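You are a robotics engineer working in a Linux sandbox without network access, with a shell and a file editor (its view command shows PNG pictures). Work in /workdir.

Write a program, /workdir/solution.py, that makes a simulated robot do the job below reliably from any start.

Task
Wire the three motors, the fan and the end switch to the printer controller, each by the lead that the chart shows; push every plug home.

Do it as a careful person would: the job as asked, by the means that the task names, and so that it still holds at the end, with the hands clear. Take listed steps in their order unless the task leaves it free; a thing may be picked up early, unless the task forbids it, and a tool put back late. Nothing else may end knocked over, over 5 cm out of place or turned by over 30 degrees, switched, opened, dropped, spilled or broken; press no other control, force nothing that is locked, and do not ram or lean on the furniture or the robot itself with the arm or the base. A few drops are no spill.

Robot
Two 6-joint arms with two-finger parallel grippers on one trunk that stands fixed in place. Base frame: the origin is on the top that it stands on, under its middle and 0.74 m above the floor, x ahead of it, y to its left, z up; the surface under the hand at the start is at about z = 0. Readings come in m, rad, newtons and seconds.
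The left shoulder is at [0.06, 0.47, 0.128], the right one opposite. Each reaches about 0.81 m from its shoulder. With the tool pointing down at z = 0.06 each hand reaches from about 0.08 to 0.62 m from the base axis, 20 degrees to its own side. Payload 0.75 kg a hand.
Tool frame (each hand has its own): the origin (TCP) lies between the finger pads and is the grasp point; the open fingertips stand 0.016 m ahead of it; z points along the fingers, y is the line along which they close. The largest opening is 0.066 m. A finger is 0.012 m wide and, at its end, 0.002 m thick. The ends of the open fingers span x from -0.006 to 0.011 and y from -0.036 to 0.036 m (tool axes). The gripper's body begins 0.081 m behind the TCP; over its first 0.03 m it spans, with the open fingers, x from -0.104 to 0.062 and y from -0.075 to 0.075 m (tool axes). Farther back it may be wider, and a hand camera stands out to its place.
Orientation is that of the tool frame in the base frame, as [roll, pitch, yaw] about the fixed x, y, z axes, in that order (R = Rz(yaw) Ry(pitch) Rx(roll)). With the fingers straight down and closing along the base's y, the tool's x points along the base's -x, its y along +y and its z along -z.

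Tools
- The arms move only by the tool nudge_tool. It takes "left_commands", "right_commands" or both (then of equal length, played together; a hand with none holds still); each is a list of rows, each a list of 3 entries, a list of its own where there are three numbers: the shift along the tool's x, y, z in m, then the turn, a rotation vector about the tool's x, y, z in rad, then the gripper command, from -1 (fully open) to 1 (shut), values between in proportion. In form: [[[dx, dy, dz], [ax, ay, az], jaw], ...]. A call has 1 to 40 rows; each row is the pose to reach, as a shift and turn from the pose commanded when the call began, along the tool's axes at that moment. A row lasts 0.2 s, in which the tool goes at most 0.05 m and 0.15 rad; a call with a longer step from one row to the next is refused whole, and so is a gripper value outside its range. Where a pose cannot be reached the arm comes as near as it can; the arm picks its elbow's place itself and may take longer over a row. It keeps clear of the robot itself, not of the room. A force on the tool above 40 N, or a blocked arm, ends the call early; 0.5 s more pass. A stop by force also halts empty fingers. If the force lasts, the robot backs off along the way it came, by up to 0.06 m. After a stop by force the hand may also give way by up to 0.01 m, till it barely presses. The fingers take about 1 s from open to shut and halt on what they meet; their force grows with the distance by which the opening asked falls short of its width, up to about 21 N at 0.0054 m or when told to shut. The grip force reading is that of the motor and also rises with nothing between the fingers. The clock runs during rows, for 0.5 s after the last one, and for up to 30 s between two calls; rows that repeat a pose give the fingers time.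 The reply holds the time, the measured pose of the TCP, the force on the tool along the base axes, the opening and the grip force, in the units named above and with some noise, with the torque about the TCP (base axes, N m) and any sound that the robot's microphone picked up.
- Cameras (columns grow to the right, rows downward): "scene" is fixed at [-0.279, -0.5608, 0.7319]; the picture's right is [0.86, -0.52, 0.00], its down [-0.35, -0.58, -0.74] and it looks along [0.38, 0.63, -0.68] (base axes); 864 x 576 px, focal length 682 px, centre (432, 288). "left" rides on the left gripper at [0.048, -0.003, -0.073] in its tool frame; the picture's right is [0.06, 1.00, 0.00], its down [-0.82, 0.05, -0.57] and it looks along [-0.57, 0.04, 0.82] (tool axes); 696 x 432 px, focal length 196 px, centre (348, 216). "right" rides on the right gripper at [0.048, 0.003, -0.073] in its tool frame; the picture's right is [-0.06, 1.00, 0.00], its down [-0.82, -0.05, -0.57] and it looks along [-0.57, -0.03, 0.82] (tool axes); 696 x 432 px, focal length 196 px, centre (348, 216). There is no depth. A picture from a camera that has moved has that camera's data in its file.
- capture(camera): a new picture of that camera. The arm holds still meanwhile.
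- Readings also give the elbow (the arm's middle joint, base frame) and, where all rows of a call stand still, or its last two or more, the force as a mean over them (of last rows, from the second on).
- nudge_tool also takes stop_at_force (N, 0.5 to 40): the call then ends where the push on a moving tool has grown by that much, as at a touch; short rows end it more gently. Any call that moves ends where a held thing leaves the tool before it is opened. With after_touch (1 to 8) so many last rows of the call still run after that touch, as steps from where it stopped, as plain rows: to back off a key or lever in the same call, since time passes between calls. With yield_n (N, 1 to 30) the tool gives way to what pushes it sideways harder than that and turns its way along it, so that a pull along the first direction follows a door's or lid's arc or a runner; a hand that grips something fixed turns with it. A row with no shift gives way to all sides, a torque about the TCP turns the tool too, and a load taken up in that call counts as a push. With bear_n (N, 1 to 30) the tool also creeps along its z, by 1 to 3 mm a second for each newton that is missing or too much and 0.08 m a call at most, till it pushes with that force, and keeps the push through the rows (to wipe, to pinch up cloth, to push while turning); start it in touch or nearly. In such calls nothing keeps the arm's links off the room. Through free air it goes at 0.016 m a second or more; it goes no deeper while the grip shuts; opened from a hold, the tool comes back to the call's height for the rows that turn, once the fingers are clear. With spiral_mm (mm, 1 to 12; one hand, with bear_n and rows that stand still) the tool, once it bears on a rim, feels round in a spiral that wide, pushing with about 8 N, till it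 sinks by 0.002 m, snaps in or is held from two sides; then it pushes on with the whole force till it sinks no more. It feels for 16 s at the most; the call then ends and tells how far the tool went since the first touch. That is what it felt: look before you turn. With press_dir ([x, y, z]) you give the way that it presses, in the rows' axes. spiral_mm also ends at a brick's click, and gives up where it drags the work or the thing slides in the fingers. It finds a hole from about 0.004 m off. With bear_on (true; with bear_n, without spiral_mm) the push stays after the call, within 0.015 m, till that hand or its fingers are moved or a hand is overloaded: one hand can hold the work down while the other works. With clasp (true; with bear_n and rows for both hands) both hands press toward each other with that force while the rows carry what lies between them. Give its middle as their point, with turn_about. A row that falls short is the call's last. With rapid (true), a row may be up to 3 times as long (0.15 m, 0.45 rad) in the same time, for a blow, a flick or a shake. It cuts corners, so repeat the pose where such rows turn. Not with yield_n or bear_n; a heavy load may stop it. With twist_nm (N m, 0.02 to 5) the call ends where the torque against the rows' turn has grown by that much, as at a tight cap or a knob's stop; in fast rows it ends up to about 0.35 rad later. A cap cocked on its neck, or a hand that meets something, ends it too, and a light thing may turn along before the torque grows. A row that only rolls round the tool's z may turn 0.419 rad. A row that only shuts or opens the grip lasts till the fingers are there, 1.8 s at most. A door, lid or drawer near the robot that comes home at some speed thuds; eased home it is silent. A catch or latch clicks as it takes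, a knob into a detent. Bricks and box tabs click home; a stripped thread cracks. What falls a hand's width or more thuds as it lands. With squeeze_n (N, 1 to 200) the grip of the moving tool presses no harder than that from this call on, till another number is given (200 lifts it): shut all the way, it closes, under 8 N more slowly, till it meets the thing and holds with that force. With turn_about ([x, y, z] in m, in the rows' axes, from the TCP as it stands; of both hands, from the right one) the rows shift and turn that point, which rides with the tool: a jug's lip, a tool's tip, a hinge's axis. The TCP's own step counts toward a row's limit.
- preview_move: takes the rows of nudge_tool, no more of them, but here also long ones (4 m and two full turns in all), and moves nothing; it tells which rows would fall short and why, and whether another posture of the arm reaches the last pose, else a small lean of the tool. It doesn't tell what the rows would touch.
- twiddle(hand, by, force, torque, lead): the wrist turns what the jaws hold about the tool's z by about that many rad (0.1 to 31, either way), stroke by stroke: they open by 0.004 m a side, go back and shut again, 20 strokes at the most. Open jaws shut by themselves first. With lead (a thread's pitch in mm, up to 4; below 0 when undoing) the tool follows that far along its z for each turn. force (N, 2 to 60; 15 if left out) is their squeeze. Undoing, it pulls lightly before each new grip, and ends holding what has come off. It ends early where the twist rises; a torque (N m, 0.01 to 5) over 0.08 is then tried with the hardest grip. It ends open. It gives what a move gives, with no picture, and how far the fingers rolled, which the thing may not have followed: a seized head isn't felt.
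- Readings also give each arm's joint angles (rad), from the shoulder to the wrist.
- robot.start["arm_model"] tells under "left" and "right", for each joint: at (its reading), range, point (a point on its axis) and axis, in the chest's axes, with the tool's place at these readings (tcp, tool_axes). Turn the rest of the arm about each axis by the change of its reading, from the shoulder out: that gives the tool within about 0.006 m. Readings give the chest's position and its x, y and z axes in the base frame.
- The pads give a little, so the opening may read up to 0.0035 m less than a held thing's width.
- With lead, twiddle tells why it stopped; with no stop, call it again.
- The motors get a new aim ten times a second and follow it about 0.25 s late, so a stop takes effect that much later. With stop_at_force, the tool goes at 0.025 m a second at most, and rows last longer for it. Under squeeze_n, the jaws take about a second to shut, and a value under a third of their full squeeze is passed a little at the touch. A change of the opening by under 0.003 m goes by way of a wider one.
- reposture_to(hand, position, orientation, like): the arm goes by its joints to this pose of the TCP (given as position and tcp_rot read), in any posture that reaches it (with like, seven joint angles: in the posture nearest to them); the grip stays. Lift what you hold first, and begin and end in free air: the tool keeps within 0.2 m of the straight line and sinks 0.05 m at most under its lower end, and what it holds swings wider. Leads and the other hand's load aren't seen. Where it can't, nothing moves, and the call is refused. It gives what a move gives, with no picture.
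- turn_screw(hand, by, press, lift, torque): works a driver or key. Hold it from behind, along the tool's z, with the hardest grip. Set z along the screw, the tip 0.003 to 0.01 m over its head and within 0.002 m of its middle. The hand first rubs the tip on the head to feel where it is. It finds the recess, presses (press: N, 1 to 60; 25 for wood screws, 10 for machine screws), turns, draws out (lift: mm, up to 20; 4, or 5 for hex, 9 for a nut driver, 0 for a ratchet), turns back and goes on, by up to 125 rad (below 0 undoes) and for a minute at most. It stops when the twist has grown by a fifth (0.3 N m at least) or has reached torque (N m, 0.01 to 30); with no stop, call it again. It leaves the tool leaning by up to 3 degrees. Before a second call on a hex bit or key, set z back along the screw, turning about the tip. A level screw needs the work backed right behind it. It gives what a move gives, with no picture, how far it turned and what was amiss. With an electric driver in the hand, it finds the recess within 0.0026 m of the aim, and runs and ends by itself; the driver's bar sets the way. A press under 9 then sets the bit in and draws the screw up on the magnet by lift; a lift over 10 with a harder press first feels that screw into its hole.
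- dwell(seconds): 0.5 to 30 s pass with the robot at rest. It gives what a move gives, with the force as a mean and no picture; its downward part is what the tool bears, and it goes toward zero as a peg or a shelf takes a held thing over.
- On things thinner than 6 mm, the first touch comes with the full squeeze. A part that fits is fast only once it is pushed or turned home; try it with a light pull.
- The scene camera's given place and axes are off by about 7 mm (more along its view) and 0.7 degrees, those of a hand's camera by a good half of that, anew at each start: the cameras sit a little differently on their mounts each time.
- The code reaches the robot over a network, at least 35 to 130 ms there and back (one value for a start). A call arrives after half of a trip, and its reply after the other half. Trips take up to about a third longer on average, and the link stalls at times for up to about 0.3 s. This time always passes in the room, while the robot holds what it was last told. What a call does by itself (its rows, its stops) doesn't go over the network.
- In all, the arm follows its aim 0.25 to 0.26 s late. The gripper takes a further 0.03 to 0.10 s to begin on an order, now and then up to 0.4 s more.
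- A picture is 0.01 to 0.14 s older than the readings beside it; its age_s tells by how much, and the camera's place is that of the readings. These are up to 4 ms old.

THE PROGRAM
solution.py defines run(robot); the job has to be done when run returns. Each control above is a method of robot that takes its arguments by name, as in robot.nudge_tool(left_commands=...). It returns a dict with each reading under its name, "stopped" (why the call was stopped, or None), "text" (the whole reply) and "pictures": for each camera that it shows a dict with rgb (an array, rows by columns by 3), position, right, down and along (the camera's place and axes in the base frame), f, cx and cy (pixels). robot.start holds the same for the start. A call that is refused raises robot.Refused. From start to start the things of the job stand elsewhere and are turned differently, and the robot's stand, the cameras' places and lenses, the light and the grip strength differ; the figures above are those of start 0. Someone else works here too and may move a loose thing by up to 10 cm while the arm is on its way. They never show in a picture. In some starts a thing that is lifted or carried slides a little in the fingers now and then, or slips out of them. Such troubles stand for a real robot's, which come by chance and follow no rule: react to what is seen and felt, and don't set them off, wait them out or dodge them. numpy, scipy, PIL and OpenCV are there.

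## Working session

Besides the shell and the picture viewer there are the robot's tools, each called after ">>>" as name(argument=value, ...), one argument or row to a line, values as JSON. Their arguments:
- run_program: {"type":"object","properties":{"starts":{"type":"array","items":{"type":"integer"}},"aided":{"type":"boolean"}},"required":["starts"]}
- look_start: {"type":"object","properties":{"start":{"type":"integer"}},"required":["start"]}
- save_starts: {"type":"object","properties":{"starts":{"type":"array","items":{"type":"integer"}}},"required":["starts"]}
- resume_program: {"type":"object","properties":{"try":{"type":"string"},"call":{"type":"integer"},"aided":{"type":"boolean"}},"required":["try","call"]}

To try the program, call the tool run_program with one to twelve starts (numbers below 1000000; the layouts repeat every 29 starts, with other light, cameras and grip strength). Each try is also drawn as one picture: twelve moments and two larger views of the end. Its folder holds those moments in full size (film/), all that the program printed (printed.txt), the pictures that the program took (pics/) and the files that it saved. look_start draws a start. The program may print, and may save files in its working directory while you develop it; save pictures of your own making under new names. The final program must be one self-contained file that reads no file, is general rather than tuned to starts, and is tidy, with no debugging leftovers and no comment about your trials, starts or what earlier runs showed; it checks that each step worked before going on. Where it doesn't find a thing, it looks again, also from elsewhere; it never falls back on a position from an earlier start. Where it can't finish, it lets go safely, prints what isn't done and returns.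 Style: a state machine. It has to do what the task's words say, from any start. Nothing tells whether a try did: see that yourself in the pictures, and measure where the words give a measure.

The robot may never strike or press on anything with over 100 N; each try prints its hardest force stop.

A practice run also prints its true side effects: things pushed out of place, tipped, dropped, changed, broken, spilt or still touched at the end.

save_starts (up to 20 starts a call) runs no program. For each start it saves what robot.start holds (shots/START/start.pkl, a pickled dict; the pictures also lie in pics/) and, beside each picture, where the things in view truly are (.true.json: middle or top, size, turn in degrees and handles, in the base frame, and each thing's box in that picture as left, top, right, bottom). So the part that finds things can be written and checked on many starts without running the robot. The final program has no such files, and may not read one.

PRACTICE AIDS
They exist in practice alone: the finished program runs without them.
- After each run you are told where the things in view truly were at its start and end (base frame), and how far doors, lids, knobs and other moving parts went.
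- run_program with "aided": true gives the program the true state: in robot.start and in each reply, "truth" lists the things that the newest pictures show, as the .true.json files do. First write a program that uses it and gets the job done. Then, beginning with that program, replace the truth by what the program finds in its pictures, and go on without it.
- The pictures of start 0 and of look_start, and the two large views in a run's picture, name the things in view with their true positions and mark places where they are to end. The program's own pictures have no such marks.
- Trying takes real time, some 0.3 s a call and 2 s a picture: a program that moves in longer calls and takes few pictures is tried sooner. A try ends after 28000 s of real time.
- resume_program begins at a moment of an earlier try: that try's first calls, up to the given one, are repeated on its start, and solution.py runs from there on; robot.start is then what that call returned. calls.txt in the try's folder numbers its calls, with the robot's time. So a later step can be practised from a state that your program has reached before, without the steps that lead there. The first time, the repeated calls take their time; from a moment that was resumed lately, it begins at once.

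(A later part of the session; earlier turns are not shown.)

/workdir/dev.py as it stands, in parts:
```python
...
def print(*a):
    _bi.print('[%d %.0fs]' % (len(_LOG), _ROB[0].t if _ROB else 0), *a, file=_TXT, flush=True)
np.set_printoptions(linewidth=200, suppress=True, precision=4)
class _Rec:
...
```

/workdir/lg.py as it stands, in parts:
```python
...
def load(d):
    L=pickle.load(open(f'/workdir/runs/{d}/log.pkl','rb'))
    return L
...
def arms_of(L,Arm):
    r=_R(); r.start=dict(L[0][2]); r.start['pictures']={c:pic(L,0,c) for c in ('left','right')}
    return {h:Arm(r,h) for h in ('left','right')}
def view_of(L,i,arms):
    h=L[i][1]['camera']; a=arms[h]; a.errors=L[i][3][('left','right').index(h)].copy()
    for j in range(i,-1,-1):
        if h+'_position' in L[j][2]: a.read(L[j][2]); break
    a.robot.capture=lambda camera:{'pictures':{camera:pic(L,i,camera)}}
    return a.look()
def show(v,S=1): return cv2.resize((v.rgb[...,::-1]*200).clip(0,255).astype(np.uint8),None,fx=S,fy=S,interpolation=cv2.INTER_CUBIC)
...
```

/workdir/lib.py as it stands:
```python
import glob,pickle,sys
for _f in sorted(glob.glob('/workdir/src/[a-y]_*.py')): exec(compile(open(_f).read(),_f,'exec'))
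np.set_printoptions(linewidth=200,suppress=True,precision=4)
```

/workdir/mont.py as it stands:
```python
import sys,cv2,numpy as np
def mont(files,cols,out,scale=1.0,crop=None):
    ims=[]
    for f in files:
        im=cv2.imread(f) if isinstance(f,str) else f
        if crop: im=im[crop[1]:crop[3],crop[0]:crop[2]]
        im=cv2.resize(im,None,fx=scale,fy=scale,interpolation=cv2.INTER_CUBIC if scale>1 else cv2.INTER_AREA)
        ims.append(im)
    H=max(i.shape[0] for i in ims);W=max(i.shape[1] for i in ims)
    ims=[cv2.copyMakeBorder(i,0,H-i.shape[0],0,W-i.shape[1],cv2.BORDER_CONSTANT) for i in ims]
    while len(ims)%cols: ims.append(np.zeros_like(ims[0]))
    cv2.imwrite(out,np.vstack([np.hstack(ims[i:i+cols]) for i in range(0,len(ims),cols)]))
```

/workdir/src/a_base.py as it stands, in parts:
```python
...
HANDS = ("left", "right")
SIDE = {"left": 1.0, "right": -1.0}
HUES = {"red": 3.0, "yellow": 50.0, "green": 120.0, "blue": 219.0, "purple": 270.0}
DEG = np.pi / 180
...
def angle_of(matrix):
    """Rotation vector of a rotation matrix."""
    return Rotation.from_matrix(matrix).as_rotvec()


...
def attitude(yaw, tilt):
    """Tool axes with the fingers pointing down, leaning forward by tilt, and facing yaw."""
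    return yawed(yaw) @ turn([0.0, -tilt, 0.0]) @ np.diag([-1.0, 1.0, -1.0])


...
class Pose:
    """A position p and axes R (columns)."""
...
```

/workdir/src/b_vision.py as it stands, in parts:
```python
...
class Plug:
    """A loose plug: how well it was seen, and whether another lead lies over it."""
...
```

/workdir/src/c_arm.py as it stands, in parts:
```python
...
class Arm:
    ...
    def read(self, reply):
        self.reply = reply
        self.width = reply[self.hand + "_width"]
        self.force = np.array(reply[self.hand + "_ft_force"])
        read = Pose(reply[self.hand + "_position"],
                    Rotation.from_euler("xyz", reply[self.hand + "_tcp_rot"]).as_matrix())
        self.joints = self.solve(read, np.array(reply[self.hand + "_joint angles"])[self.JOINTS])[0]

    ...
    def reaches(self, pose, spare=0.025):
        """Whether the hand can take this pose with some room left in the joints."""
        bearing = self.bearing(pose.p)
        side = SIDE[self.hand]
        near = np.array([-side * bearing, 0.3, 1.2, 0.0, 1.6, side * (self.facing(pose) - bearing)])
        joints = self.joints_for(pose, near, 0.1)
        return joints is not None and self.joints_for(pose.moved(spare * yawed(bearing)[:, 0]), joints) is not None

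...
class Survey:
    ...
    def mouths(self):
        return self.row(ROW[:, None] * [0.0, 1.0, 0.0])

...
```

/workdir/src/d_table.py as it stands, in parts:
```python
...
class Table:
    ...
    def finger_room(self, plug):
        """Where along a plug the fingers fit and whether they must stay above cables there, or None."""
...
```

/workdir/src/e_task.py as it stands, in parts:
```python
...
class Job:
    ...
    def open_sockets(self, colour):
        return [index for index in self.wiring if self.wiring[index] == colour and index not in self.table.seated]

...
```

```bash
    facing = yawed(plug.yaw + backward * np.pi)
    point = np.array([*plug.p[:2], 0.0175 + 0.0025 * abs(tilt) / 20 + 0.0035 * high])
    point += facing[:, 0] * (0.002 - 0.005 * tilt / 20) + yawed(plug.yaw)[:, 0] * shift
    return Pose(point, facing @ attitude(0.0, tilt * DEG))


class Job:
    """The state machine. Each state is a method that returns the next state."""

    def __init__(self, robot):
        self.robot = robot
        self.arms = {hand: Arm(robot, hand) for hand in HANDS}
        self.survey = Survey(self.arms)
        self.table = Table(self.survey)
        self.wiring = {}
        self.queue = []
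        self.aside = None
        self.attempts = collections.Counter()
        self.refused = []
        self.arm = self.plug = self.target = self.held = self.place = None
        self.swell = SWELL
        self.checks = 0

    def run(self):
        state, setbacks = self.find_sockets, 0
        while state and setbacks < 40:
            print("==", state.__name__, self.queue[:1], self.target, self.arm and self.arm.hand)
            try:
                state = state()
            except (Setback, self.robot.Refused) as setback:
                print("setback:", setback)
                state, setbacks = self.recover, setbacks + 1
        self.finish()

    # ------------------------------------------------------------ moving

    def go(self, goal, height=CRUISE, **options):
        """Takes the working hand over everything to a pose."""
        way = self.arm.way(goal, height)
        if not self.arm.can_pass(*way):
            raise Setback(f"the {self.arm.hand} hand has no way to {np.round(goal.p, 3)}")
        self.move(*way, **options)

    def move(self, *goals, **options):
        if not self.arm.move(*goals, **options):
            raise Setback(f"the {self.arm.hand} hand was stopped: {self.arm.reply['stopped']}")

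    def use(self, hand):
        """Makes this the working hand, once the other one is out of its way."""
        if self.arm and self.arm.hand != hand:
            self.go(hand_pose(self.arm.hand, *PARK), 0.15, pace=0.045)
        self.arm = self.arms[hand]

    def look_from(self, hand, pose):
        self.use(hand)
        self.go(hand_pose(hand, *pose), pace=0.045, opening=OPEN)
        return self.arm.look()

    def let_go(self):
        self.arm.heading[:] = 0.0
        self.held = None
        self.arm.move(self.arm.pose, free=False)
        self.arm.grip(0.026)
        self.table.forget()

    # ------------------------------------------------------------ what is known

    @property
    def colour(self):
        return self.queue[0]

    def open_sockets(self, colour):
        return [index for index in self.wiring if self.wiring[index] == colour and index not in self.table.seated]

    def nose_at(self, socket, depth, y=0.0, z=0.0):
        """The tool's pose that puts the held plug's nose this deep into a socket."""
        return socket.nudged([depth - BODY[0] - NOSE, y, z]) @ self.held.inverse()

    def takers(self):
        """The hands that can bring a plug to the target: a socket, or else the side of the table."""
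        if self.target is None:
            return [HANDS[self.side_of(self.colour) < 0]]
        socket = self.survey.socket(self.target)
        pose = Pose(socket.p + [-0.02, 0.0, 0.03], attitude(0.0, 20 * DEG))
        return [hand for hand in HANDS if self.arms[hand].reaches(pose, 0.05)]

    def side_of(self, colour):
        return np.sign(self.survey.mouths[self.open_sockets(colour), 1].mean())

    def slack(self, point):
        """How much farther the lead lets a plug go from this point."""
        return min([TETHER - np.linalg.norm(self.table.home(index).p - point)
                    for index, colour in self.table.seated.items() if colour == self.colour], default=1.0)

    # ------------------------------------------------------------ states: getting to know the place

    def find_sockets(self):
        for hand in HANDS:
            self.use(hand)
        seen = set()
        for hand in HANDS:
            for pose in SURVEY_POSES:
                view = self.look_from(hand, pose)
                seen |= set(self.survey.sight(hand, view, 2 if self.survey.sightings else 6))
        if len(seen) < 8:
            self.survey = self.table.survey = Survey(self.arms)
            raise Setback("the row of sockets wasn't found")
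        return self.read_chart

    def read_chart(self):
        for pose, hand in itertools.product(CHART_POSES, HANDS[::-1]):
            colours = read_chart(self.look_from(hand, pose), self.survey.row.p[0] + 0.2)
            if colours:
                self.wiring = {index: colours[CHART_ROWS.index(port)] for index, (_, port, _) in enumerate(SOCKETS)}
                return self.plan
        raise Setback("the chart couldn't be read")

    def plan(self):
        """Orders the leads so that none is plugged in across one that still waits; one may be set aside for that."""
        for hand in HANDS[::-1]:
            self.table.note(self.look_from(hand, SCAN_POSES[0]))
        lies, spans = {}, {}
        for colour in HUES:
            ys = self.table.points[self.table.cable(colour)][:, 1]
            lies[colour] = np.percentile(ys, [2, 98]) if len(ys) else (0.0, 0.0)
            spans[colour] = np.sort(self.survey.mouths[self.open_sockets(colour), 1]) + [-0.02, 0.02]

        def crossing(plan):
            order, aside = plan
            overlaps = [min(spans[first][1], lies[later][1]) - max(spans[first][0], lies[later][0])
                        for first, later in itertools.combinations(order, 2) if later != aside]
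            return np.clip(overlaps, 0, None).sum() + 0.08 * (aside is not None)

        order, self.aside = min(itertools.product(itertools.permutations(HUES), [None, *HUES]), key=crossing)
        self.queue = [self.aside] * (self.aside is not None) + list(order)
        print(self.wiring, self.queue)
        return self.choose

    # ------------------------------------------------------------ states: taking a plug

    def choose(self):
        """Finds the next lead's loose plugs and decides which goes where."""
        while self.queue and (not self.open_sockets(self.colour) or self.attempts[self.colour] >= 16):
            self.queue.pop(0)
        if not self.queue:
            return self.check
        self.attempts[self.colour] += 1
        sockets = self.open_sockets(self.colour)
        plugs = sorted(self.locate(len(sockets)), key=lambda plug: -plug.pose.p[1])
        places = self.survey.mouths[sockets, 1]
        if plugs and places.mean() < np.mean([plug.pose.p[1] for plug in plugs]):
            plugs, sockets = plugs[::-1], sockets[::-1]
        self.target = None if self.colour == self.aside else sockets[0]
        print("plugs", [(p.pose.p.round(3), round(p.pose.yaw / DEG), round(p.score, 2), p.covered, p.on_edge, self.table.finger_room(p)) for p in plugs])
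        for self.plug in plugs:
            if self.grasps(self.plug):
                return self.pick
        self.plug = plugs[0] if plugs else None
        return self.tug

    def locate(self, count):
        """Looks over the table till it has a good view of so many loose plugs of the lead."""
        cable = self.table.points[self.table.cable(self.colour)]
        middle = np.median(cable, 0) if len(cable) else np.zeros(3)
        if self.place:
            middle, self.place = self.place.p, None
        spots = list(itertools.product(HANDS, SCAN_POSES))
        while spots and sum(plug.score > 0.55 for plug in self.table.loose(self.colour)) < count:
            spot = min(spots, key=lambda spot: np.linalg.norm((hand_pose(spot[0], *spot[1]).p - middle)[:2])
                       + 0.15 * (SCAN_POSES.index(spot[1]) > 2) + 0.05 * (spot[0] != self.arm.hand))
            spots.remove(spot)
            self.table.note(self.look_from(*spot))
            if len(spots) < 8 and len(self.table.loose(self.colour)) >= count:
                break
        return self.table.loose(self.colour)[:count]

    def was_refused(self, point):
        return any(np.linalg.norm((point - other)[:2]) < 0.01 for other in self.refused)

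    def grasps(self, plug, hands=HANDS):
        """The ways to take a plug by its body, as (hand, pose), the best first."""
        room = self.table.finger_room(plug)
        if room is None or self.was_refused(plug.pose.p):
            return []
        ways, takers = [], self.takers()
        for hand, backward, tilt in itertools.product(hands, (False, True), (20, 10, 0, -10)):
            arm, pose = self.arms[hand], body_grasp(plug.pose, tilt, backward, *room)
            if self.table.clears(pose) and arm.reaches(pose) and arm.reaches(pose.moved(0.07 * UP), 0.01):
                detour = backward or plug.on_edge or abs(arm.facing(pose)) > 200 * DEG
                cost = (4 * (hand not in takers) + 2 * detour + 0.5 * backward * (not plug.on_edge)
                        + abs(tilt - (0 if plug.on_edge else 10 if room[1] else 20)) / 20
                        + abs(arm.facing(pose) - backward * wrap(plug.pose.yaw) * 0 - arm.bearing(pose.p)) * 0.1
                        + 1.5 * (abs(arm.facing(pose)) > 200 * DEG) - SIDE[hand] * plug.pose.p[1])
                ways.append((cost, hand, pose))
        return [way[1:] for way in sorted(ways, key=lambda way: way[0])]

    def hover(self, ways, opening):
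        """Takes a hand to above the first of these grasps that it can get to. Returns that grasp or None."""
        for hand, pose in itertools.islice(ways, 12):
            arm = self.arms[hand]
            near = np.abs(arm.pose.to(pose.moved(HOVER)) / [0.05, 0.05, 0.03, 0.5, 0.5, 0.5]).max() < 1
            way = arm.way(pose.moved(HOVER), 0.0 if near else CRUISE)
            if arm.can_pass(*way, pose.moved(-0.004 * UP)):
                self.use(hand)
                self.move(*way, pace=0.04, opening=opening)
                return pose
        return None

    def close_on(self, pose):
        for height in (0.016, 0.004, 0.0):
            self.move(pose.moved(height * UP), pace=0.015, free=height > 0, stop_at_force=14 if height < 0.01 else 25)
        print("at", self.arm.pose.to(pose)[:3] * 1e3, self.arm.force)
        self.arm.grip(0.0, 2)
        print("width", self.arm.width, self.arm.force)

    def pick(self):
        plug = self.plug
        for _ in range(4):
            ways = self.grasps(plug)
            aimed = self.hover(ways, 0.025)
            if aimed is None:
                self.plug = plug
                self.refused.append(plug.pose.p)
                return self.choose
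            self.table.plugs = [other for other in self.table.plugs if other is not plug]
            near = [other for other in self.table.note(self.arm.look())
                    if other.colour == plug.colour and np.linalg.norm(other.pose.p - plug.pose.p) < 0.04]
            if not near:
                self.table.forget()
                self.refused.append(plug.pose.p)
                return self.choose
            plug = min(near, key=lambda other: np.linalg.norm(other.pose.p - plug.pose.p))
            print("near", plug.pose.p, angle_of(plug.pose.R) / DEG, round(plug.score, 2), plug.covered, plug.on_edge, self.table.finger_room(plug))
            close = [pose for _, pose in self.grasps(plug, [self.arm.hand])
                     if np.abs(aimed.to(pose) / [0.012, 0.012, 0.012, 0.25, 0.25, 0.25]).max() < 1]
            close = [pose for pose in close if self.arm.can_pass(pose.moved(0.016 * UP), pose.moved(-0.004 * UP))]
            if close:
                break
        else:
            self.refused.append(plug.pose.p)
            return self.choose
        self.plug = plug
        self.refused.append(plug.pose.p)
        self.close_on(close[0])
        if not 0.009 < self.arm.width < 0.0172:
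            raise Setback("the fingers didn't close on the plug alone")
        view = self.arm.look()
        expected = lying(*plug.pose.p[:2], plug.pose.yaw, self.arm.width < 0.013)
        expected.p[2] = max(expected.p[2], plug.pose.p[2])
        fit = find_held(view, plug.colour, expected, [0.003, 0.002, 0.0007, 0.02, 0.06, 0.1], SWELL)
        if fit is None:
            raise Setback("no plug is seen between the fingers")
        self.refused.pop()
        self.held, self.swell = view.tool.inverse() @ fit.pose, (fit.swell, 0.03)
        print("held", self.held.p * 1e3, angle_of(fit.pose.R) / DEG, fit.share, fit.swell)
        self.draw_out(0.012, plug.pose.yaw)
        if self.arm.hand not in self.takers() or self.arm.width < 0.013:
            return self.lay
        if self.target is None:
            return self.set_aside
        return self.carry if self.fits_socket() else self.lay

    def draw_out(self, distance, yaw):
        """Lifts what is held, drawing it back first from under whatever lies on its nose."""
        pose, back = self.arm.pose, -distance * yawed(yaw)[:, 0]
        if not self.arm.can_pass(pose.moved(back + 0.004 * UP), pose.moved(back + 0.05 * UP)):
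            back = np.zeros(3)
        self.move(pose.moved(0.004 * UP), pose.moved(back + 0.005 * UP), pose.moved(back + 0.05 * UP), pace=0.012)

    def fits_socket(self):
        """Whether the plug lies in the fingers so that it can be pushed home."""
        tool = self.held.inverse()
        tip, lean = tool([0.0, 0.0, 0.016]), np.arctan2(tool.R[0, 2], -tool.R[2, 2])
        print("tip", tip * 1e3, lean / DEG)
        return tool.R[0, 0] < 0 and -0.011 < tip[0] < 0.0055 and -0.009 < tip[2] < 0.002 and -6 * DEG < lean < 40 * DEG

    def tug(self):
        """Takes the lead by its cable, to draw a plug that can't be taken out into the open."""
        plug = self.plug
        ends = [self.table.home(index).p for index, colour in self.table.seated.items() if colour == self.colour]
        if plug:
            goal = plug.pose([-0.035, 0.0, 0.0])
        else:
            cable = self.table.points[self.table.cable(self.colour)]
            if not len(cable):
                raise Setback(f"the {self.colour} lead isn't seen")
            goal = cable[np.argmax(np.linalg.norm(cable - (ends[0] if ends else np.zeros(3)), axis=1))]

        def ways(hands, middle):
            for point, yaw in self.table.cable_holds(self.colour, lambda points: np.linalg.norm(points - middle, axis=1)):
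                options = [(hand, Pose([*point[:2], 0.0168], attitude(facing, 0.0)).nudged([-0.002, 0.0, 0.0]))
                           for hand in hands for facing in sorted((wrap(yaw), wrap(yaw + np.pi)), key=abs)]
                if not self.was_refused(point):
                    yield from [(hand, pose) for hand, pose in options
                                if self.table.clears(pose) and self.arms[hand].reaches(pose)][:2]

        aimed = self.hover(ways(sorted(HANDS, key=lambda hand: hand not in self.takers()), goal), 0.02)
        if aimed is None:
            self.refused = []
            raise Setback(f"the {self.colour} lead can't be taken anywhere")
        self.table.note(self.arm.look())
        _, pose = next(ways([self.arm.hand], aimed.p), (None, None))
        self.refused.append(aimed.p)
        if pose is None or np.abs(aimed.to(pose) / [0.02, 0.02, 0.02, 0.6, 0.6, 0.6]).max() > 1:
            return self.choose
        self.close_on(pose)
        if not 0.0008 < self.arm.width < 0.0085:
            raise Setback("the fingers didn't close on the cable")
        toward = (plug.pose.p if plug else goal) - pose.p
        yaw = self.arm.facing(pose)
        yaw += np.pi * (toward @ yawed(yaw)[:, 0] < 0)
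        reach = np.clip(np.linalg.norm(toward[:2]), 0.03, 0.08)
        self.held = self.arm.pose.inverse() @ lying(*(pose.p + reach * yawed(yaw)[:, 0])[:2], yaw)
        self.draw_out(0.035, yaw)
        return self.lay

    # ------------------------------------------------------------ states: putting a plug down

    def lay(self):
        """Lays the plug down in a free place, flat and facing forward, where a hand can take it on to the target."""
        arm, takers = self.arm, self.takers()
        on_edge = 0.009 < arm.width < 0.013
        y = np.clip(SIDE[arm.hand] * arm.pose.p[1], 0.0, 0.25) if arm.hand in takers else -0.03
        tried = 0
        for place in self.table.free_places(self.colour, np.array([0.19, SIDE[arm.hand] * y])):
            roll = on_edge * (-1) ** self.attempts[self.colour] * 45 * DEG
            pose = place.moved((0.0015 + 0.004 * on_edge) * UP).nudged([0, 0, 0, on_edge * np.pi / 2 + roll, 0, 0]) @ self.held.inverse()
            pose.p[2] = max(pose.p[2], 0.018)
            again = body_grasp(place, 20)
            if (self.slack(place.p) > 0 and self.table.clears(pose) and arm.reaches(pose, 0.015)
                    and any(self.arms[hand].reaches(again, 0.055) for hand in takers)):
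                tried += 1
                if arm.can_pass(*arm.way(pose.moved(HOVER), CRUISE), pose):
                    break
                if tried > 20:
                    raise Setback("there is no way to a free place")
        else:
            raise Setback("there is no free place for the plug")
        print("lay at", place.p, place.yaw / DEG)
        self.go(pose.moved(HOVER))
        self.put_down(pose)
        self.place = place
        return self.choose

    def put_down(self, pose):
        self.move(pose.moved(0.008 * UP), pace=0.015)
        self.arm.move(pose, free=False, stop_at_force=8)
        print("down", self.arm.pose.to(pose)[:3] * 1e3, self.arm.force, self.arm.width)
        self.let_go()
        self.move(self.arm.pose.moved(0.07 * UP))

    def set_aside(self):
        """Lifts the whole lead off the table and lays it out beside the devices."""
        arm, side = self.arm, SIDE[self.arm.hand]

        def hanging(x, y, z, tilt, yaw=None):
            point = np.array([x, side * y, z])
            return Pose(point, attitude(arm.bearing(point) if yaw is None else side * yaw * DEG, tilt * DEG))

        y = np.clip(side * arm.pose.p[1], -0.02, 0.1)
        self.go(hanging(0.2, y, 0.15, 20))
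        last = lying(0.57, side * 0.6, side * 25 * DEG).moved(0.002 * UP) @ self.held.inverse()
        way = [hanging(0.2, y, 0.35, 55), hanging(0.22, y, 0.56, 85), hanging(0.32, 0.25, 0.56, 85),
               hanging(0.36, 0.47, 0.56, 85), hanging(0.36, 0.47, 0.44, 70), hanging(0.44, 0.52, 0.3, 50, 20),
               hanging(0.53, 0.58, 0.13, 25, 25), last.moved(HOVER)]
        self.aside = None
        self.queue.pop(0)
        if not arm.can_pass(*way):
            raise Setback("the lead can't be lifted aside")
        self.move(*way, pace=0.02)
        self.put_down(last)
        self.table.note(self.look_from(arm.hand, SCAN_POSES[2]))
        self.table.forget()
        return self.choose

    # ------------------------------------------------------------ states: plugging in

    def carry(self):
        socket = self.survey.socket(self.target)
        self.go(self.nose_at(socket, -0.04).moved(0.025 * UP), 0.09, pace=0.025)
        print("carried", self.arm.force, self.arm.width)
        if self.arm.width < 0.009:
            raise Setback("the plug has slipped out")
        self.survey.sight(self.arm.hand, self.arm.look())
        return self.insert

    def insert(self):
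        arm, width = self.arm, MOUTH_WIDTH[SOCKETS[self.target][1]]
        for offset in (0.0, 0.0014, -0.0014, 0.0028, -0.0028):
            socket = self.survey.socket(self.target)
            self.move(self.nose_at(socket, -0.026), pace=0.015)
            self.move(self.nose_at(socket, -0.018))
            view = arm.look()
            fit = find_held(view, self.colour, view.tool @ self.held, [0.0006, 0.0005, 0.0006, 0.01, 0.03, 0.02], self.swell)
            if fit is None or arm.width < 0.013:
                raise Setback("the plug has slipped")
            self.held = view.tool.inverse() @ fit.pose
            print("held", self.held.p * 1e3, angle_of(fit.pose.R) / DEG, fit.share, fit.swell)
            if not self.fits_socket():
                break
            fit = fit_socket(view, socket, width, 0.0005)
            print("socket", socket.to(fit.pose)[:3] * 1e3, fit.share)
            if self.push_home(fit.pose if fit.share > 0.5 else socket, offset):
                return self.release
        self.move(self.nose_at(socket, -0.04))
        return self.lay

    def push_home(self, socket, offset):
        """Sets the nose into the mouth and pushes ever harder. Returns whether the catch was heard."""
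        arm, socket = self.arm, socket.moved(offset * UP)

        def nose():
            return (socket.inverse() @ arm.pose @ self.held)([BODY[0] + NOSE, 0.0, 0.0])

        for _ in range(3):
            self.move(self.nose_at(socket, -0.009))
            self.move(self.nose_at(socket, -0.005))
            self.move(self.nose_at(socket, -0.002))
            print(" aim", nose() * 1e3)
            if np.abs(nose()[1:]).max() < 0.0008:
                break
        self.move(self.nose_at(socket, 0.002), free=False)
        print(" touch", nose() * 1e3, arm.force)
        for force in range(4, 26, 3):
            depth, y, z = nose()
            self.move(self.nose_at(socket, max(depth, 0.001) + 0.001, 0.7 * y, 0.7 * z), free=False,
                      lead=[arm.give(force * socket.R[:, 0], socket.p)])
            print(" push", force, nose() * 1e3, arm.force)
            if "snap" in arm.reply["text"]:
                return True
        self.move(self.nose_at(socket, -0.006, *nose()[1:]), pace=0.005, free=False)
        return False

    def release(self):
        self.let_go()
        pose = self.arm.pose
        self.move(pose.moved([-0.004, 0.0, 0.02]), pose.moved([-0.01, 0.0, 0.05]))
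        if self.is_home(self.arm.look(), self.target):
            self.table.seated[self.target] = self.colour
        return self.choose

    def is_home(self, view, index):
        home = self.table.home(index)
        fit = fit_plug(view, self.wiring[index], home, [0.003, 0.002, 0.0003, 0.02, 0.03, 0.03], swell=SWELL)
        print("home", index, (home.inverse() @ fit.pose).p * 1e3, fit.share)
        return fit.share > 0.4 and (home.inverse() @ fit.pose).p[0] > -0.005

    # ------------------------------------------------------------ states: ending

    def recover(self):
        """Puts down what is held and lifts the hand clear."""
        arm = self.arm
        if self.held is not None and arm.width > 0.0008:
            pose = arm.pose
            if self.table.among_devices(pose.p + [0.05, 0.0, 0.0]):
                pose = pose.moved([-0.04, 0.0, 0.0])
            arm.move(pose, Pose([*pose.p[:2], 0.03], pose.R), pace=0.015, free=False, stop_at_force=12)
        self.let_go()
        arm.move(arm.pose.moved(max(CRUISE - arm.pose.p[2], 0.0) * UP))
        if not self.survey.sightings:
            return self.find_sockets
        return self.choose if self.queue or self.checks else self.plan if self.wiring else self.read_chart

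    def check(self):
        """Looks at every socket once more."""
        self.checks += 1
        for index in sorted(self.table.seated):
            self.target = index
            hand = max(self.takers(), key=lambda hand: SIDE[hand] * self.survey.mouths[index, 1])
            x, y, _ = self.survey.mouths[index]
            if not self.is_home(self.look_from(hand, (x - 0.03, SIDE[hand] * y, 0.1, 0, 15)), index):
                del self.table.seated[index]
        return None

    def finish(self):
        self.go(hand_pose(self.arm.hand, *PARK), 0.15)
        missing = [SOCKETS[index][0] for index in range(len(SOCKETS)) if index not in self.table.seated]
        print("Not plugged in: " + ", ".join(missing) if missing else "All five leads are plugged in.")


def run(robot):
    Job(robot).run()
E
python - <<'E'
s=open('/workdir/src/a_base.py').read()
s=s.replace('''OPEN = 0.066
''','''OPEN = 0.066
HAND_HULL = np.array([[x, y * side, z] for side in (-1, 0, 1) for x, y, z in (
    (-0.007, 0.016, 0.016), (0.007, 0.016, 0.016), (-0.02, 0.04, -0.04), (0.025, 0.04, -0.04),
    (-0.104, 0.075, -0.081), (0.062, 0.075, -0.081), (0.07, 0.025, -0.06))])
''')
open('/workdir/src/a_base.py','w').write(s)
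E
cat >> dev.py <<'E'
    _bi.print(open('notes.txt').read().split('\n')[-3][-200:])
E
cat > mk.sh <<'E'
cd /workdir && cat src/[a-e]_*.py dev.py > solution.py && python -m py_compile solution.py && wc -l solution.py
E
sh mk.sh
cat > t1.py <<'E'
from lib import *
from lg import *
import time
L=load('009_start0'); arms=arms_of(L,Arm)
for h,a in arms.items():
    a.errors[:]=0
    def hanging(x, y, z, tilt, yaw=None):
        side=SIDE[h];point = np.array([x, side * y, z])
        return Pose(point, attitude(a.bearing(point) if yaw is None else side * yaw * DEG, tilt * DEG))
    y=0
    way = [hanging(0.2, y, 0.15, 20),hanging(0.2, y, 0.35, 55), hanging(0.22, y, 0.56, 85), hanging(0.32, 0.25, 0.56, 85),
               hanging(0.36, 0.47, 0.56, 85), hanging(0.36, 0.47, 0.44, 70), hanging(0.44, 0.52, 0.3, 50, 20),
               hanging(0.53, 0.58, 0.13, 25, 25)]
    print(np.array(a.route(way,.1)))
    for p in [PARK]+SURVEY_POSES+CHART_POSES+SCAN_POSES:
        P=hand_pose(h,*p)
        try: a.joints=a.route(a.way(P,.1),.04)[-1]; print(p,a.joints,a.reaches(P))
        except Setback as e: print(p,e)
    break
E
OMP_NUM_THREADS=1 python t1.py
```

```text
1425 solution.py
[[ 1.0575  0.3289  0.9484  0.0011  1.8782  1.053 ]
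 [ 1.0816  0.3064  1.0171 -0.0106  1.8045  0.977 ]
 [ 1.1047  0.2871  1.0808 -0.0204  1.7322  0.9016]
 [ 1.1267  0.2706  1.1402 -0.0286  1.6609  0.8264]
 [ 1.1476  0.2568  1.1958 -0.0351  1.5904  0.751 ]
 [ 1.1674  0.2454  1.248  -0.0399  1.5207  0.675 ]
 [ 1.1859  0.2364  1.297  -0.043   1.4517  0.5981]
 [ 1.2033  0.2299  1.3429 -0.0442  1.3834  0.5199]
 [ 1.2194  0.2258  1.3859 -0.0434  1.3159  0.44  ]
 [ 1.2342  0.2241  1.4258 -0.0403  1.2493  0.3579]
 [ 1.2478  0.225   1.4626 -0.0348  1.1837  0.2732]
 [ 1.2601  0.2284  1.4964 -0.0265  1.1196  0.1855]
 [ 1.2713  0.2343  1.5269 -0.015   1.057   0.0943]
 [ 1.2812  0.243   1.554   0.0001  0.9964 -0.0011]
 [ 1.2812  0.165   1.5771  0.0001  0.9494 -0.0011]
 [ 1.2812  0.0951  1.5907  0.0001  0.904  -0.0011]
 [ 1.2812  0.0335  1.5955  0.0002  0.8589 -0.0012]
 [ 1.2812 -0.0199  1.5926  0.0002  0.8134 -0.0012]
 [ 1.2812 -0.065   1.5826  0.0002  0.7667 -0.0012]
 [ 1.2812 -0.1019  1.5658  0.0003  0.7186 -0.0012]
 [ 1.2738 -0.1229  1.5068 -0.0013  0.6938 -0.0013]
 [ 1.2661 -0.1317  1.4368 -0.0017  0.6679 -0.0017]
 [ 1.2583 -0.128   1.3548 -0.0014  0.6416 -0.0021]
 [ 1.2504 -0.1112  1.2585 -0.0005  0.6164 -0.0021]
 [ 1.2426 -0.0799  1.1441  0.0004  0.5947 -0.0013]
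 [ 1.1898 -0.2125  1.2843 -0.0989  0.5895  0.0862]
 [ 1.1186 -0.3262  1.3883 -0.1619  0.6033  0.1409]
 [ 1.0207 -0.4232  1.4651 -0.1744  0.6247  0.15  ]
 [ 0.8853 -0.5028  1.5197 -0.1238  0.6459  0.1047]
 [ 0.7021 -0.562   1.5553  0.0007  0.6656 -0.0015]
 [ 0.6409 -0.6029  1.5773 -0.0608  0.6854  0.0496]
 [ 0.5648 -0.636   1.5935 -0.0966  0.7038  0.0784]
 [ 0.472  -0.661   1.6049 -0.1063  0.7181  0.0855]
 [ 0.3633 -0.6776  1.6119 -0.0926  0.7269  0.0738]
 [ 0.243  -0.6853  1.6151 -0.0623  0.7302  0.0492]
 [ 0.1189 -0.6838  1.6145 -0.0268  0.7285  0.0206]
 [ 0.0002 -0.6732  1.6101  0.0009  0.722  -0.0016]
 [ 0.0002 -0.7091  1.7166  0.0008  0.7386 -0.0017]
 [ 0.0002 -0.7362  1.8164  0.0008  0.7533 -0.0016]
 [ 0.0003 -0.7543  1.9105  0.0007  0.7645 -0.0016]
 [ 0.0143 -0.7061  1.9433 -0.1048  0.7568  0.1183]
 [ 0.0205 -0.6467  1.9669 -0.1958  0.7543  0.2309]
 [ 0.0209 -0.5763  1.9803 -0.2739  0.7564  0.3366]
 [ 0.0172 -0.4956  1.9823 -0.34    0.7632  0.4349]
 [ 0.0104 -0.4052  1.9721 -0.3945  0.7754  0.5251]
 [-0.0438 -0.3024  1.9564 -0.329   0.7563  0.4765]
 [-0.0887 -0.189   1.9235 -0.2724  0.7493  0.4323]
 [-0.1265 -0.0669  1.8723 -0.2232  0.7556  0.3923]
 [-0.1585  0.0627  1.8016 -0.1805  0.7769  0.3566]
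 [-0.1861  0.1988  1.7097 -0.1438  0.8147  0.3255]]
(0.22, 0.36, 0.2, 0, -8) [ 0.5298 -0.4641  2.1192  0.0708  1.6078  0.5269] True
(0.22, 0.13, 0.12, -12, 45) [ 1.5001  0.0077  2.1506 -0.9548  0.9824  1.8483] True
(0.25, 0.0, 0.09, 40, 45) [ 1.4259  0.8833  0.825  -0.6746  1.8447  2.0741] True
(0.24, -0.01, 0.15, 20, 30) [ 1.4046  0.6156  1.0073 -0.5138  1.6162  1.7543] True
(0.16, 0.1, 0.08, -40, 0) [1.3065 0.1865 1.8404 0.0005 1.1153 0.6069] True
(0.22, 0.22, 0.08, 10, 20) [ 1.2299 -0.1062  2.2594 -0.4198  0.9713  1.6395] True
(0.25, 0.02, 0.2, 0, 55) [ 1.512   0.3552  1.4648 -0.983   1.3812  1.743 ] True
(0.27, 0.12, 0.22, -10, 60) [ 1.4472 -0.0523  2.0015 -1.149   1.1357  1.773 ] True
(0.26, -0.04, 0.24, -10, 40) [ 1.4209  0.4945  0.9789 -0.6608  1.441   1.2564] True
(0.22, 0.15, 0.2, 0, -8) [1.0398 0.0434 1.6192 0.121  1.5507 1.0318] True
(0.24, 0.36, 0.2, 0, -8) [ 0.4869 -0.4039  2.0736  0.0655  1.5962  0.4832] True
(0.44, 0.52, 0.22, 0, -12) [-0.1175  0.2245  1.3196 -0.0253  1.8063 -0.122 ] True
(0.25, 0.02, 0.16, 0, -5) [1.1388 0.4985 1.0863 0.08   1.5937 1.1379] True
(0.2, 0.2, 0.2, 0, -35) [0.8148 0.0601 1.7136 0.4425 1.7936 0.8181] True
(0.25, 0.25, 0.12, 0, 5) [ 0.9052 -0.187   2.151  -0.0753  1.1251  0.9347] True
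```

```bash
cd /workdir && wc -l src/* dev.py
```

```text
  119 src/a_base.py
  344 src/b_vision.py
  284 src/c_arm.py
  136 src/d_table.py
  505 src/e_task.py
   37 dev.py
 1425 total
```

>>> run_program(
  starts=[0,1,2],
  aided=true,
)

```text
start 0: the program ran to its end; ended at 59 s after 47 calls; force stops 0; side effects: none; picture: runs/010_start0/film.png
truly, at the start (base frame, m): red lead middle [0.066, -0.079, 0.003]; red plug middle [0.176, -0.022, 0.006], turned -81.0 degrees; red plug middle [0.188, -0.101, 0.006], turned -81.0 degrees; blue lead middle [0.076, 0.287, 0.003]; blue plug middle [0.177, 0.358, 0.006], turned -73.0 degrees; blue plug middle [0.201, 0.281, 0.006], turned -74.0 degrees; green lead middle [0.081, 0.214, 0.003]; green plug middle [0.195, 0.218, 0.006], turned -110.0 degrees; green plug middle [0.194, 0.152, 0.006], turned -104.0 degrees; yellow lead middle [0.011, -0.24, 0.003]; yellow plug middle [0.135, -0.242, 0.006], turned -110.0 degrees; yellow plug middle [0.107, -0.317, 0.006], turned -110.0 degrees; purple lead middle [0.116, -0.01, 0.003]; purple plug middle [0.208, 0.069, 0.006], turned -69.0 degrees; purple plug middle [0.236, -0.006, 0.006], turned -69.0 degrees; wiring chart middle [0.508, -0.033, 0.133], turned -96.0 degrees
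truly, at the end (base frame, m): red lead middle [0.066, -0.079, 0.003]; red plug middle [0.176, -0.022, 0.006], turned -81.0 degrees; red plug middle [0.188, -0.101, 0.006], turned -81.0 degrees; blue lead middle [0.076, 0.287, 0.003]; blue plug middle [0.177, 0.358, 0.006], turned -73.0 degrees; blue plug middle [0.201, 0.281, 0.006], turned -74.0 degrees; green lead middle [0.081, 0.214, 0.003]; green plug middle [0.195, 0.218, 0.006], turned -110.0 degrees; green plug middle [0.194, 0.152, 0.006], turned -104.0 degrees; yellow lead middle [0.011, -0.24, 0.003]; yellow plug middle [0.135, -0.242, 0.006], turned -110.0 degrees; yellow plug middle [0.107, -0.317, 0.006], turned -110.0 degrees; purple lead middle [0.116, -0.01, 0.003]; purple plug middle [0.208, 0.069, 0.006], turned -69.0 degrees; purple plug middle [0.236, -0.006, 0.006], turned -69.0 degrees; wiring chart middle [0.508, -0.033, 0.133], turned -96.0 degrees
CRASH

start 1: the program ran to its end; ended at 58 s after 47 calls; force stops 0; side effects: none; picture: runs/010_start1/film.png
truly, at the start (base frame, m): red lead middle [0.051, -0.06, 0.003]; red plug middle [0.173, -0.082, 0.006], turned -119.0 degrees; red plug middle [0.135, -0.152, 0.006], turned -119.0 degrees; blue lead middle [0.127, 0.376, 0.003]; blue plug middle [0.249, 0.357, 0.006], turned -118.0 degrees; blue plug middle [0.212, 0.286, 0.006], turned -118.0 degrees; green lead middle [0.059, 0.198, 0.004]; green plug middle [0.154, 0.277, 0.006], turned -70.0 degrees; green plug middle [0.18, 0.211, 0.006], turned -64.0 degrees; yellow lead middle [0.064, -0.238, 0.003]; yellow plug middle [0.182, -0.203, 0.006], turned -92.0 degrees; yellow plug middle [0.179, -0.283, 0.006], turned -92.0 degrees; purple lead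 middle [0.082, 0.14, 0.003]; purple plug middle [0.204, 0.119, 0.006], turned -114.0 degrees; purple plug middle [0.166, 0.049, 0.006], turned -118.0 degrees; wiring chart middle [0.512, 0.097, 0.133], turned -92.0 degrees
truly, at the end (base frame, m): red lead middle [0.051, -0.06, 0.003]; red plug middle [0.173, -0.082, 0.006], turned -119.0 degrees; red plug middle [0.135, -0.152, 0.006], turned -119.0 degrees; blue lead middle [0.127, 0.376, 0.003]; blue plug middle [0.249, 0.357, 0.006], turned -118.0 degrees; blue plug middle [0.212, 0.286, 0.006], turned -118.0 degrees; green lead middle [0.059, 0.198, 0.004]; green plug middle [0.154, 0.277, 0.006], turned -70.0 degrees; green plug middle [0.18, 0.211, 0.006], turned -64.0 degrees; yellow lead middle [0.064, -0.238, 0.003]; yellow plug middle [0.182, -0.203, 0.006], turned -92.0 degrees; yellow plug middle [0.179, -0.283, 0.006], turned -92.0 degrees; purple lead middle [0.082, 0.14, 0.003]; purple plug middle [0.204, 0.119, 0.006], turned -114.0 degrees; purple plug middle [0.166, 0.049, 0.006], turned -118.0 degrees; wiring chart middle [0.512, 0.097, 0.133], turned -92.0 degrees
CRASH

start 2: the program ran to its end; ended at 102 s after 77 calls; force stops 0; side effects: none; picture: runs/010_start2/film.png
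truly, at the start (base frame, m): red lead middle [0.017, -0.077, 0.003]; red plug middle [0.138, -0.101, 0.006], turned -120.0 degrees; red plug middle [0.098, -0.17, 0.006], turned -120.0 degrees; blue lead middle [0.124, 0.257, 0.003]; blue plug middle [0.239, 0.303, 0.006], turned -87.0 degrees; blue plug middle [0.243, 0.223, 0.006], turned -87.0 degrees; green lead middle [0.001, 0.125, 0.003]; green plug middle [0.124, 0.142, 0.006], turned -101.0 degrees; green plug middle [0.109, 0.064, 0.006], turned -101.0 degrees; yellow lead middle [0.013, -0.253, 0.003]; yellow plug middle [0.13, -0.213, 0.006], turned -90.0 degrees; yellow plug middle [0.131, -0.293, 0.006], turned -90.0 degrees; purple lead middle [0.094, -0.132, 0.007]; purple plug middle [0.202, -0.075, 0.006], turned -83.0 degrees; purple plug middle [0.212, -0.154, 0.006], turned -83.0 degrees; wiring chart middle [0.524, -0.057, 0.133], turned -89.0 degrees
truly, at the end (base frame, m): red lead middle [0.017, -0.077, 0.003]; red plug middle [0.138, -0.101, 0.006], turned -120.0 degrees; red plug middle [0.098, -0.17, 0.006], turned -120.0 degrees; blue lead middle [0.124, 0.257, 0.003]; blue plug middle [0.239, 0.303, 0.006], turned -87.0 degrees; blue plug middle [0.243, 0.223, 0.006], turned -87.0 degrees; green lead middle [0.001, 0.125, 0.003]; green plug middle [0.124, 0.142, 0.006], turned -101.0 degrees; green plug middle [0.109, 0.064, 0.006], turned -101.0 degrees; yellow lead middle [0.013, -0.253, 0.003]; yellow plug middle [0.13, -0.213, 0.006], turned -90.0 degrees; yellow plug middle [0.131, -0.293, 0.006], turned -90.0 degrees; purple lead middle [0.094, -0.132, 0.007]; purple plug middle [0.202, -0.075, 0.006], turned -83.0 degrees; purple plug middle [0.212, -0.154, 0.006],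 turned -83.0 degrees; wiring chart middle [0.524, -0.057, 0.133], turned -89.0 degrees
CRASH
```

```bash
cd /workdir && for s in 0 2; do cut -c1-260 runs/010_start$s/notes.txt | tail -22; done
```

```text
[48 59s] plugs [(array([ 0.176, -0.022,  0.006]), 8, np.float64(0.78), np.False_, np.False_, (-0.004, np.False_)), (array([ 0.188, -0.101,  0.006]), 8, np.float64(0.83), np.False_, np.False_, (0.0, np.False_))]
[48 59s] Traceback (most recent call last):
  File "solution.py", line 1420, in run
    _run(_Rec(robot))
    ~~~~^^^^^^^^^^^^^
  File "solution.py", line 1388, in run
    Job(robot).run()
    ~~~~~~~~~~~~~~^^
  File "solution.py", line 935, in run
    state = state()
  File "solution.py", line 1062, in choose
    if self.grasps(self.plug):
       ~~~~~~~~~~~^^^^^^^^^^^
  File "solution.py", line 1091, in grasps
    ways, takers = [], self.takers()
                       ~~~~~~~~~~~^^
  File "solution.py", line 988, in takers
    return [HANDS[self.side_of(self.colour) < 0]]
            ~~~~~^^^^^^^^^^^^^^^^^^^^^^^^^^^^^^^
TypeError: tuple indices must be integers or slices, not numpy.bool

[48 59s] cpu 9.626244092
[78 102s] plugs [(array([0.108, 0.064, 0.006]), -13, np.float64(0.61), np.False_, np.False_, (0.0, np.False_)), (array([0.123, 0.143, 0.006]), -10, np.float64(0.82), np.False_, np.False_, (0.0, np.False_))]
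[78 102s] Traceback (most recent call last):
  File "solution.py", line 1420, in run
    _run(_Rec(robot))
    ~~~~^^^^^^^^^^^^^
  File "solution.py", line 1388, in run
    Job(robot).run()
    ~~~~~~~~~~~~~~^^
  File "solution.py", line 935, in run
    state = state()
  File "solution.py", line 1062, in choose
    if self.grasps(self.plug):
       ~~~~~~~~~~~^^^^^^^^^^^
  File "solution.py", line 1091, in grasps
    ways, takers = [], self.takers()
                       ~~~~~~~~~~~^^
  File "solution.py", line 988, in takers
    return [HANDS[self.side_of(self.colour) < 0]]
            ~~~~~^^^^^^^^^^^^^^^^^^^^^^^^^^^^^^^
TypeError: tuple indices must be integers or slices, not numpy.bool

[78 102s] cpu 29.79726853
```

```bash
cd /workdir && sed -i 's/HANDS\[self.side_of(self.colour) < 0\]/"left" if self.side_of(self.colour) > 0 else "right"/' src/e_task.py && sh mk.sh && head -8 runs/010_start2/notes.txt | cut -c1-250
cat > pv.py <<'E'
# usage: pv.py run i j k ... : montage of captures nearest to log indices
import sys
from lib import *
from lg import *
import mont
d=sys.argv[1]; L=load(d); arms=arms_of(L,Arm)
I=[i for i,l in enumerate(L) if l[0]=='capture']
ims=[]
for a in sys.argv[2:]:
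    i=max(k for k in I if k<int(a)); im=np.ascontiguousarray(show(view_of(L,i,arms))[::-1,::-1]); cv2.putText(im,f'{i} {L[i][1]["camera"]}',(5,20),0,.7,(0,255,255),2); ims.append(im[110:] if 0 else im)
mont.mont(ims,2 if len(ims)<5 else 3,'v/a.png',1 if len(ims)<5 else .7)
E
OMP_NUM_THREADS=1 python pv.py 010_start2 43 49 52 55
```

```text
1425 solution.py
[1 0s] == find_sockets [] None None
[37 46s] == read_chart [] None right
[40 49s] == plan [] None right
[48 59s] {0: 'red', 1: 'blue', 2: 'red', 3: 'green', 4: 'blue', 5: 'purple', 6: 'yellow', 7: 'green', 8: 'yellow', 9: 'purple'} ['green', 'blue', 'red', 'purple', 'yellow', 'green']
[48 59s] == choose ['green'] None left
[78 102s] plugs [(array([0.108, 0.064, 0.006]), -13, np.float64(0.61), np.False_, np.False_, (0.0, np.False_)), (array([0.123, 0.143, 0.006]), -10, np.float64(0.82), np.False_, np.False_, (0.0, np.False_))]
[78 102s] Traceback (most recent call last):
  File "solution.py", line 1420, in run
```

View /workdir/v/a.png

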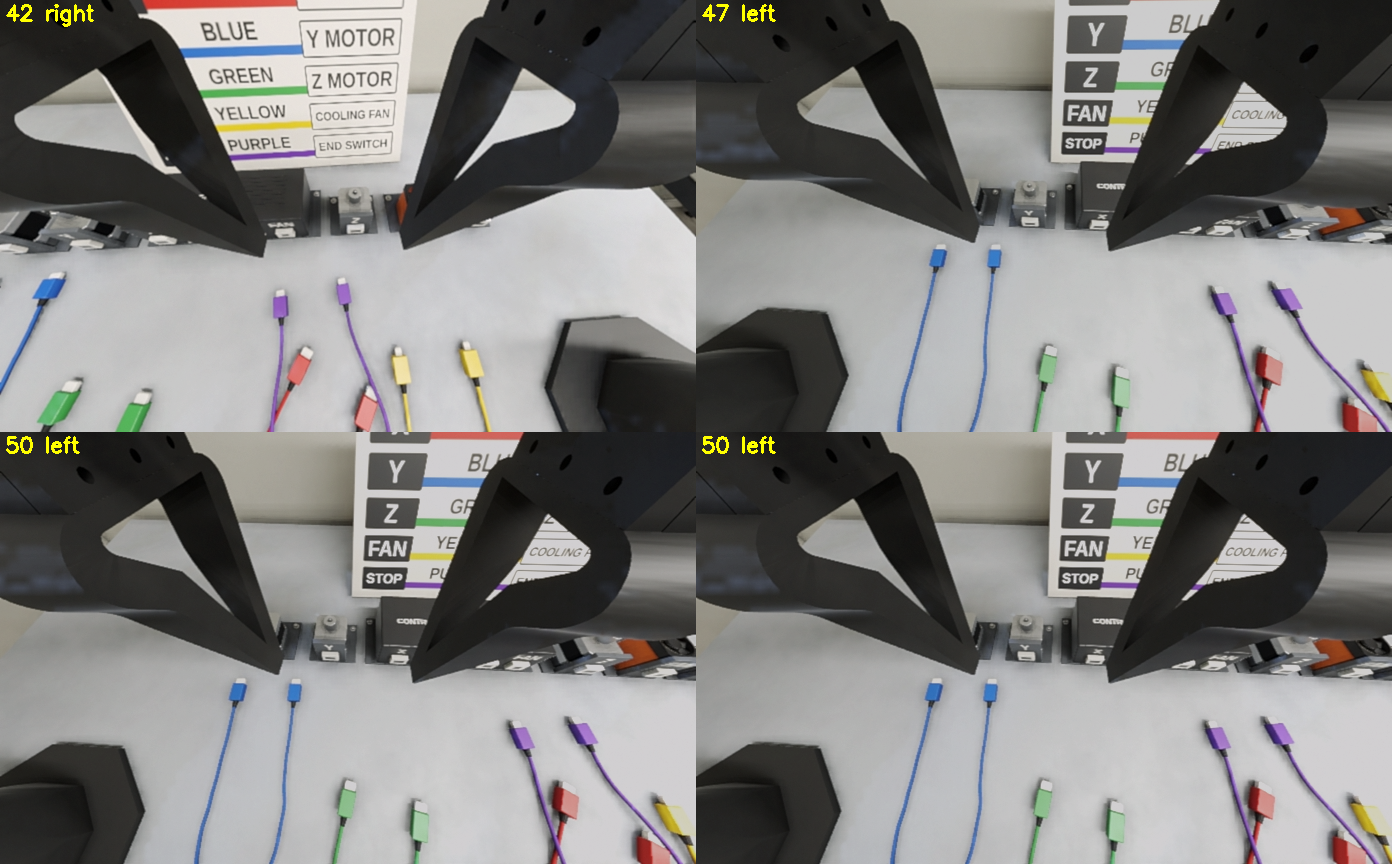

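```bash
cd /workdir && python - <<'E'
s=open('src/e_task.py').read()
s=s.replace('''    def takers(self):
        """The hands that can bring a plug to the target: a socket, or else the side of the table."""
        if self.target is None:
            return ["left" if self.side_of(self.colour) > 0 else "right"]
        socket = self.survey.socket(self.target)
        pose = Pose(socket.p + [-0.02, 0.0, 0.03], attitude(0.0, 20 * DEG))
        return [hand for hand in HANDS if self.arms[hand].reaches(pose, 0.05)]

    def side_of(self, colour):
        return np.sign(self.survey.mouths[self.open_sockets(colour), 1].mean())
''','''    def hands_at(self, index):
        """The hands that reach a socket, the nearer one first."""
        pose = Pose(self.survey.mouths[index] + [-0.02, 0.0, 0.03], attitude(0.0, 20 * DEG))
        return [hand for hand in HANDS[::1 if pose.p[1] > 0 else -1] if self.arms[hand].reaches(pose, 0.04)]

    def own_hand(self, colour):
        """The hand on the side where a lead's sockets are."""
        return "left" if self.survey.mouths[self.open_sockets(colour), 1].mean() > 0 else "right"

    def takers(self):
        """The hands that can bring a plug to the target: a socket, or else the side of the table."""
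        return [self.own_hand(self.colour)] if self.target is None else self.hands_at(self.target)
''')
s=s.replace('''        order, self.aside = min(itertools.product(itertools.permutations(HUES), [None, *HUES]), key=crossing)
''','''        asides = [colour for colour in HUES
                  if all(self.own_hand(colour) in self.hands_at(index) for index in self.open_sockets(colour))]
        order, self.aside = min(itertools.product(itertools.permutations(HUES), [None, *asides]), key=crossing)
''')
s=s.replace('''            self.target = index
            hand = max(self.takers(), key=lambda hand: SIDE[hand] * self.survey.mouths[index, 1])
''','''            hand = self.hands_at(index)[0]
''')
s=s.replace('''        print("plugs", [(p.pose.p.round(3), round(p.pose.yaw / DEG), round(p.score, 2), p.covered, p.on_edge, self.table.finger_room(p)) for p in plugs])
''','''        print("plugs", plugs, [self.table.finger_room(p) for p in plugs])
''')
s=s.replace('''print("near", plug.pose.p, angle_of(plug.pose.R) / DEG, round(plug.score, 2), plug.covered, plug.on_edge, self.table.finger_room(plug))''','''print("near", plug, self.table.finger_room(plug))''')
open('src/e_task.py','w').write(s)
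s=open('dev.py').read()
s=s.replace("np.set_printoptions(linewidth=200, suppress=True, precision=4)","""np.set_printoptions(linewidth=200, suppress=True, precision=3, legacy='1.25')
Plug.__repr__ = lambda p: '<%s %.3f %.3f z%.1f yaw%.0f s%.2f%s%s>' % (p.colour, *p.pose.p[:2], p.pose.p[2] * 1e3, p.pose.yaw / DEG, p.score, ' COV' * int(p.covered), ' EDGE' * int(p.on_edge))""")
open('dev.py','w').write(s)
E
sh mk.sh; python -c "import numpy; print(numpy.__version__)"
```

```text
1429 solution.py
2.3.5
```

>>> run_program(
  starts=[0],
  aided=true,
)

```text
start 0: the program ran to its end; ended at 590 s after 482 calls; force stops 0; side effects: none; picture: runs/011_start0/film.png
truly, at the start (base frame, m): red lead middle [0.066, -0.079, 0.003]; red plug middle [0.176, -0.022, 0.006], turned -81.0 degrees; red plug middle [0.188, -0.101, 0.006], turned -81.0 degrees; blue lead middle [0.076, 0.287, 0.003]; blue plug middle [0.177, 0.358, 0.006], turned -73.0 degrees; blue plug middle [0.201, 0.281, 0.006], turned -74.0 degrees; green lead middle [0.081, 0.214, 0.003]; green plug middle [0.195, 0.218, 0.006], turned -110.0 degrees; green plug middle [0.194, 0.152, 0.006], turned -104.0 degrees; yellow lead middle [0.011, -0.24, 0.003]; yellow plug middle [0.135, -0.242, 0.006], turned -110.0 degrees; yellow plug middle [0.107, -0.317, 0.006], turned -110.0 degrees; purple lead middle [0.116, -0.01, 0.003]; purple plug middle [0.208, 0.069, 0.006], turned -69.0 degrees; purple plug middle [0.236, -0.006, 0.006], turned -69.0 degrees; wiring chart middle [0.508, -0.033, 0.133], turned -96.0 degrees
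truly, at the end (base frame, m): red lead middle [0.166, 0.175, 0.014]; red plug middle [0.276, 0.27, 0.03], turned -90.0 degrees; red plug middle [0.276, 0.08, 0.03], turned -90.0 degrees; blue lead middle [0.17, 0.063, 0.015]; blue plug middle [0.276, 0.175, 0.03], turned -88.0 degrees; blue plug middle [0.277, 0.0, 0.03], turned -90.0 degrees; green lead middle [0.172, -0.068, 0.014]; green plug middle [0.275, 0.038, 0.03], turned -83.0 degrees; green plug middle [0.277, -0.175, 0.03], turned -90.0 degrees; yellow lead middle [0.166, -0.173, 0.011]; yellow plug middle [0.276, -0.08, 0.03], turned -90.0 degrees; yellow plug middle [0.276, -0.265, 0.03], turned -90.0 degrees; purple lead middle [0.19, -0.196, 0.017]; purple plug middle [0.276, -0.04, 0.03], turned -89.0 degrees; purple plug middle [0.276, -0.349, 0.03], turned -95.0 degrees; wiring chart middle [0.508, -0.033, 0.133], turned -96.0 degrees
[483 590s] All five leads are plugged in.
```

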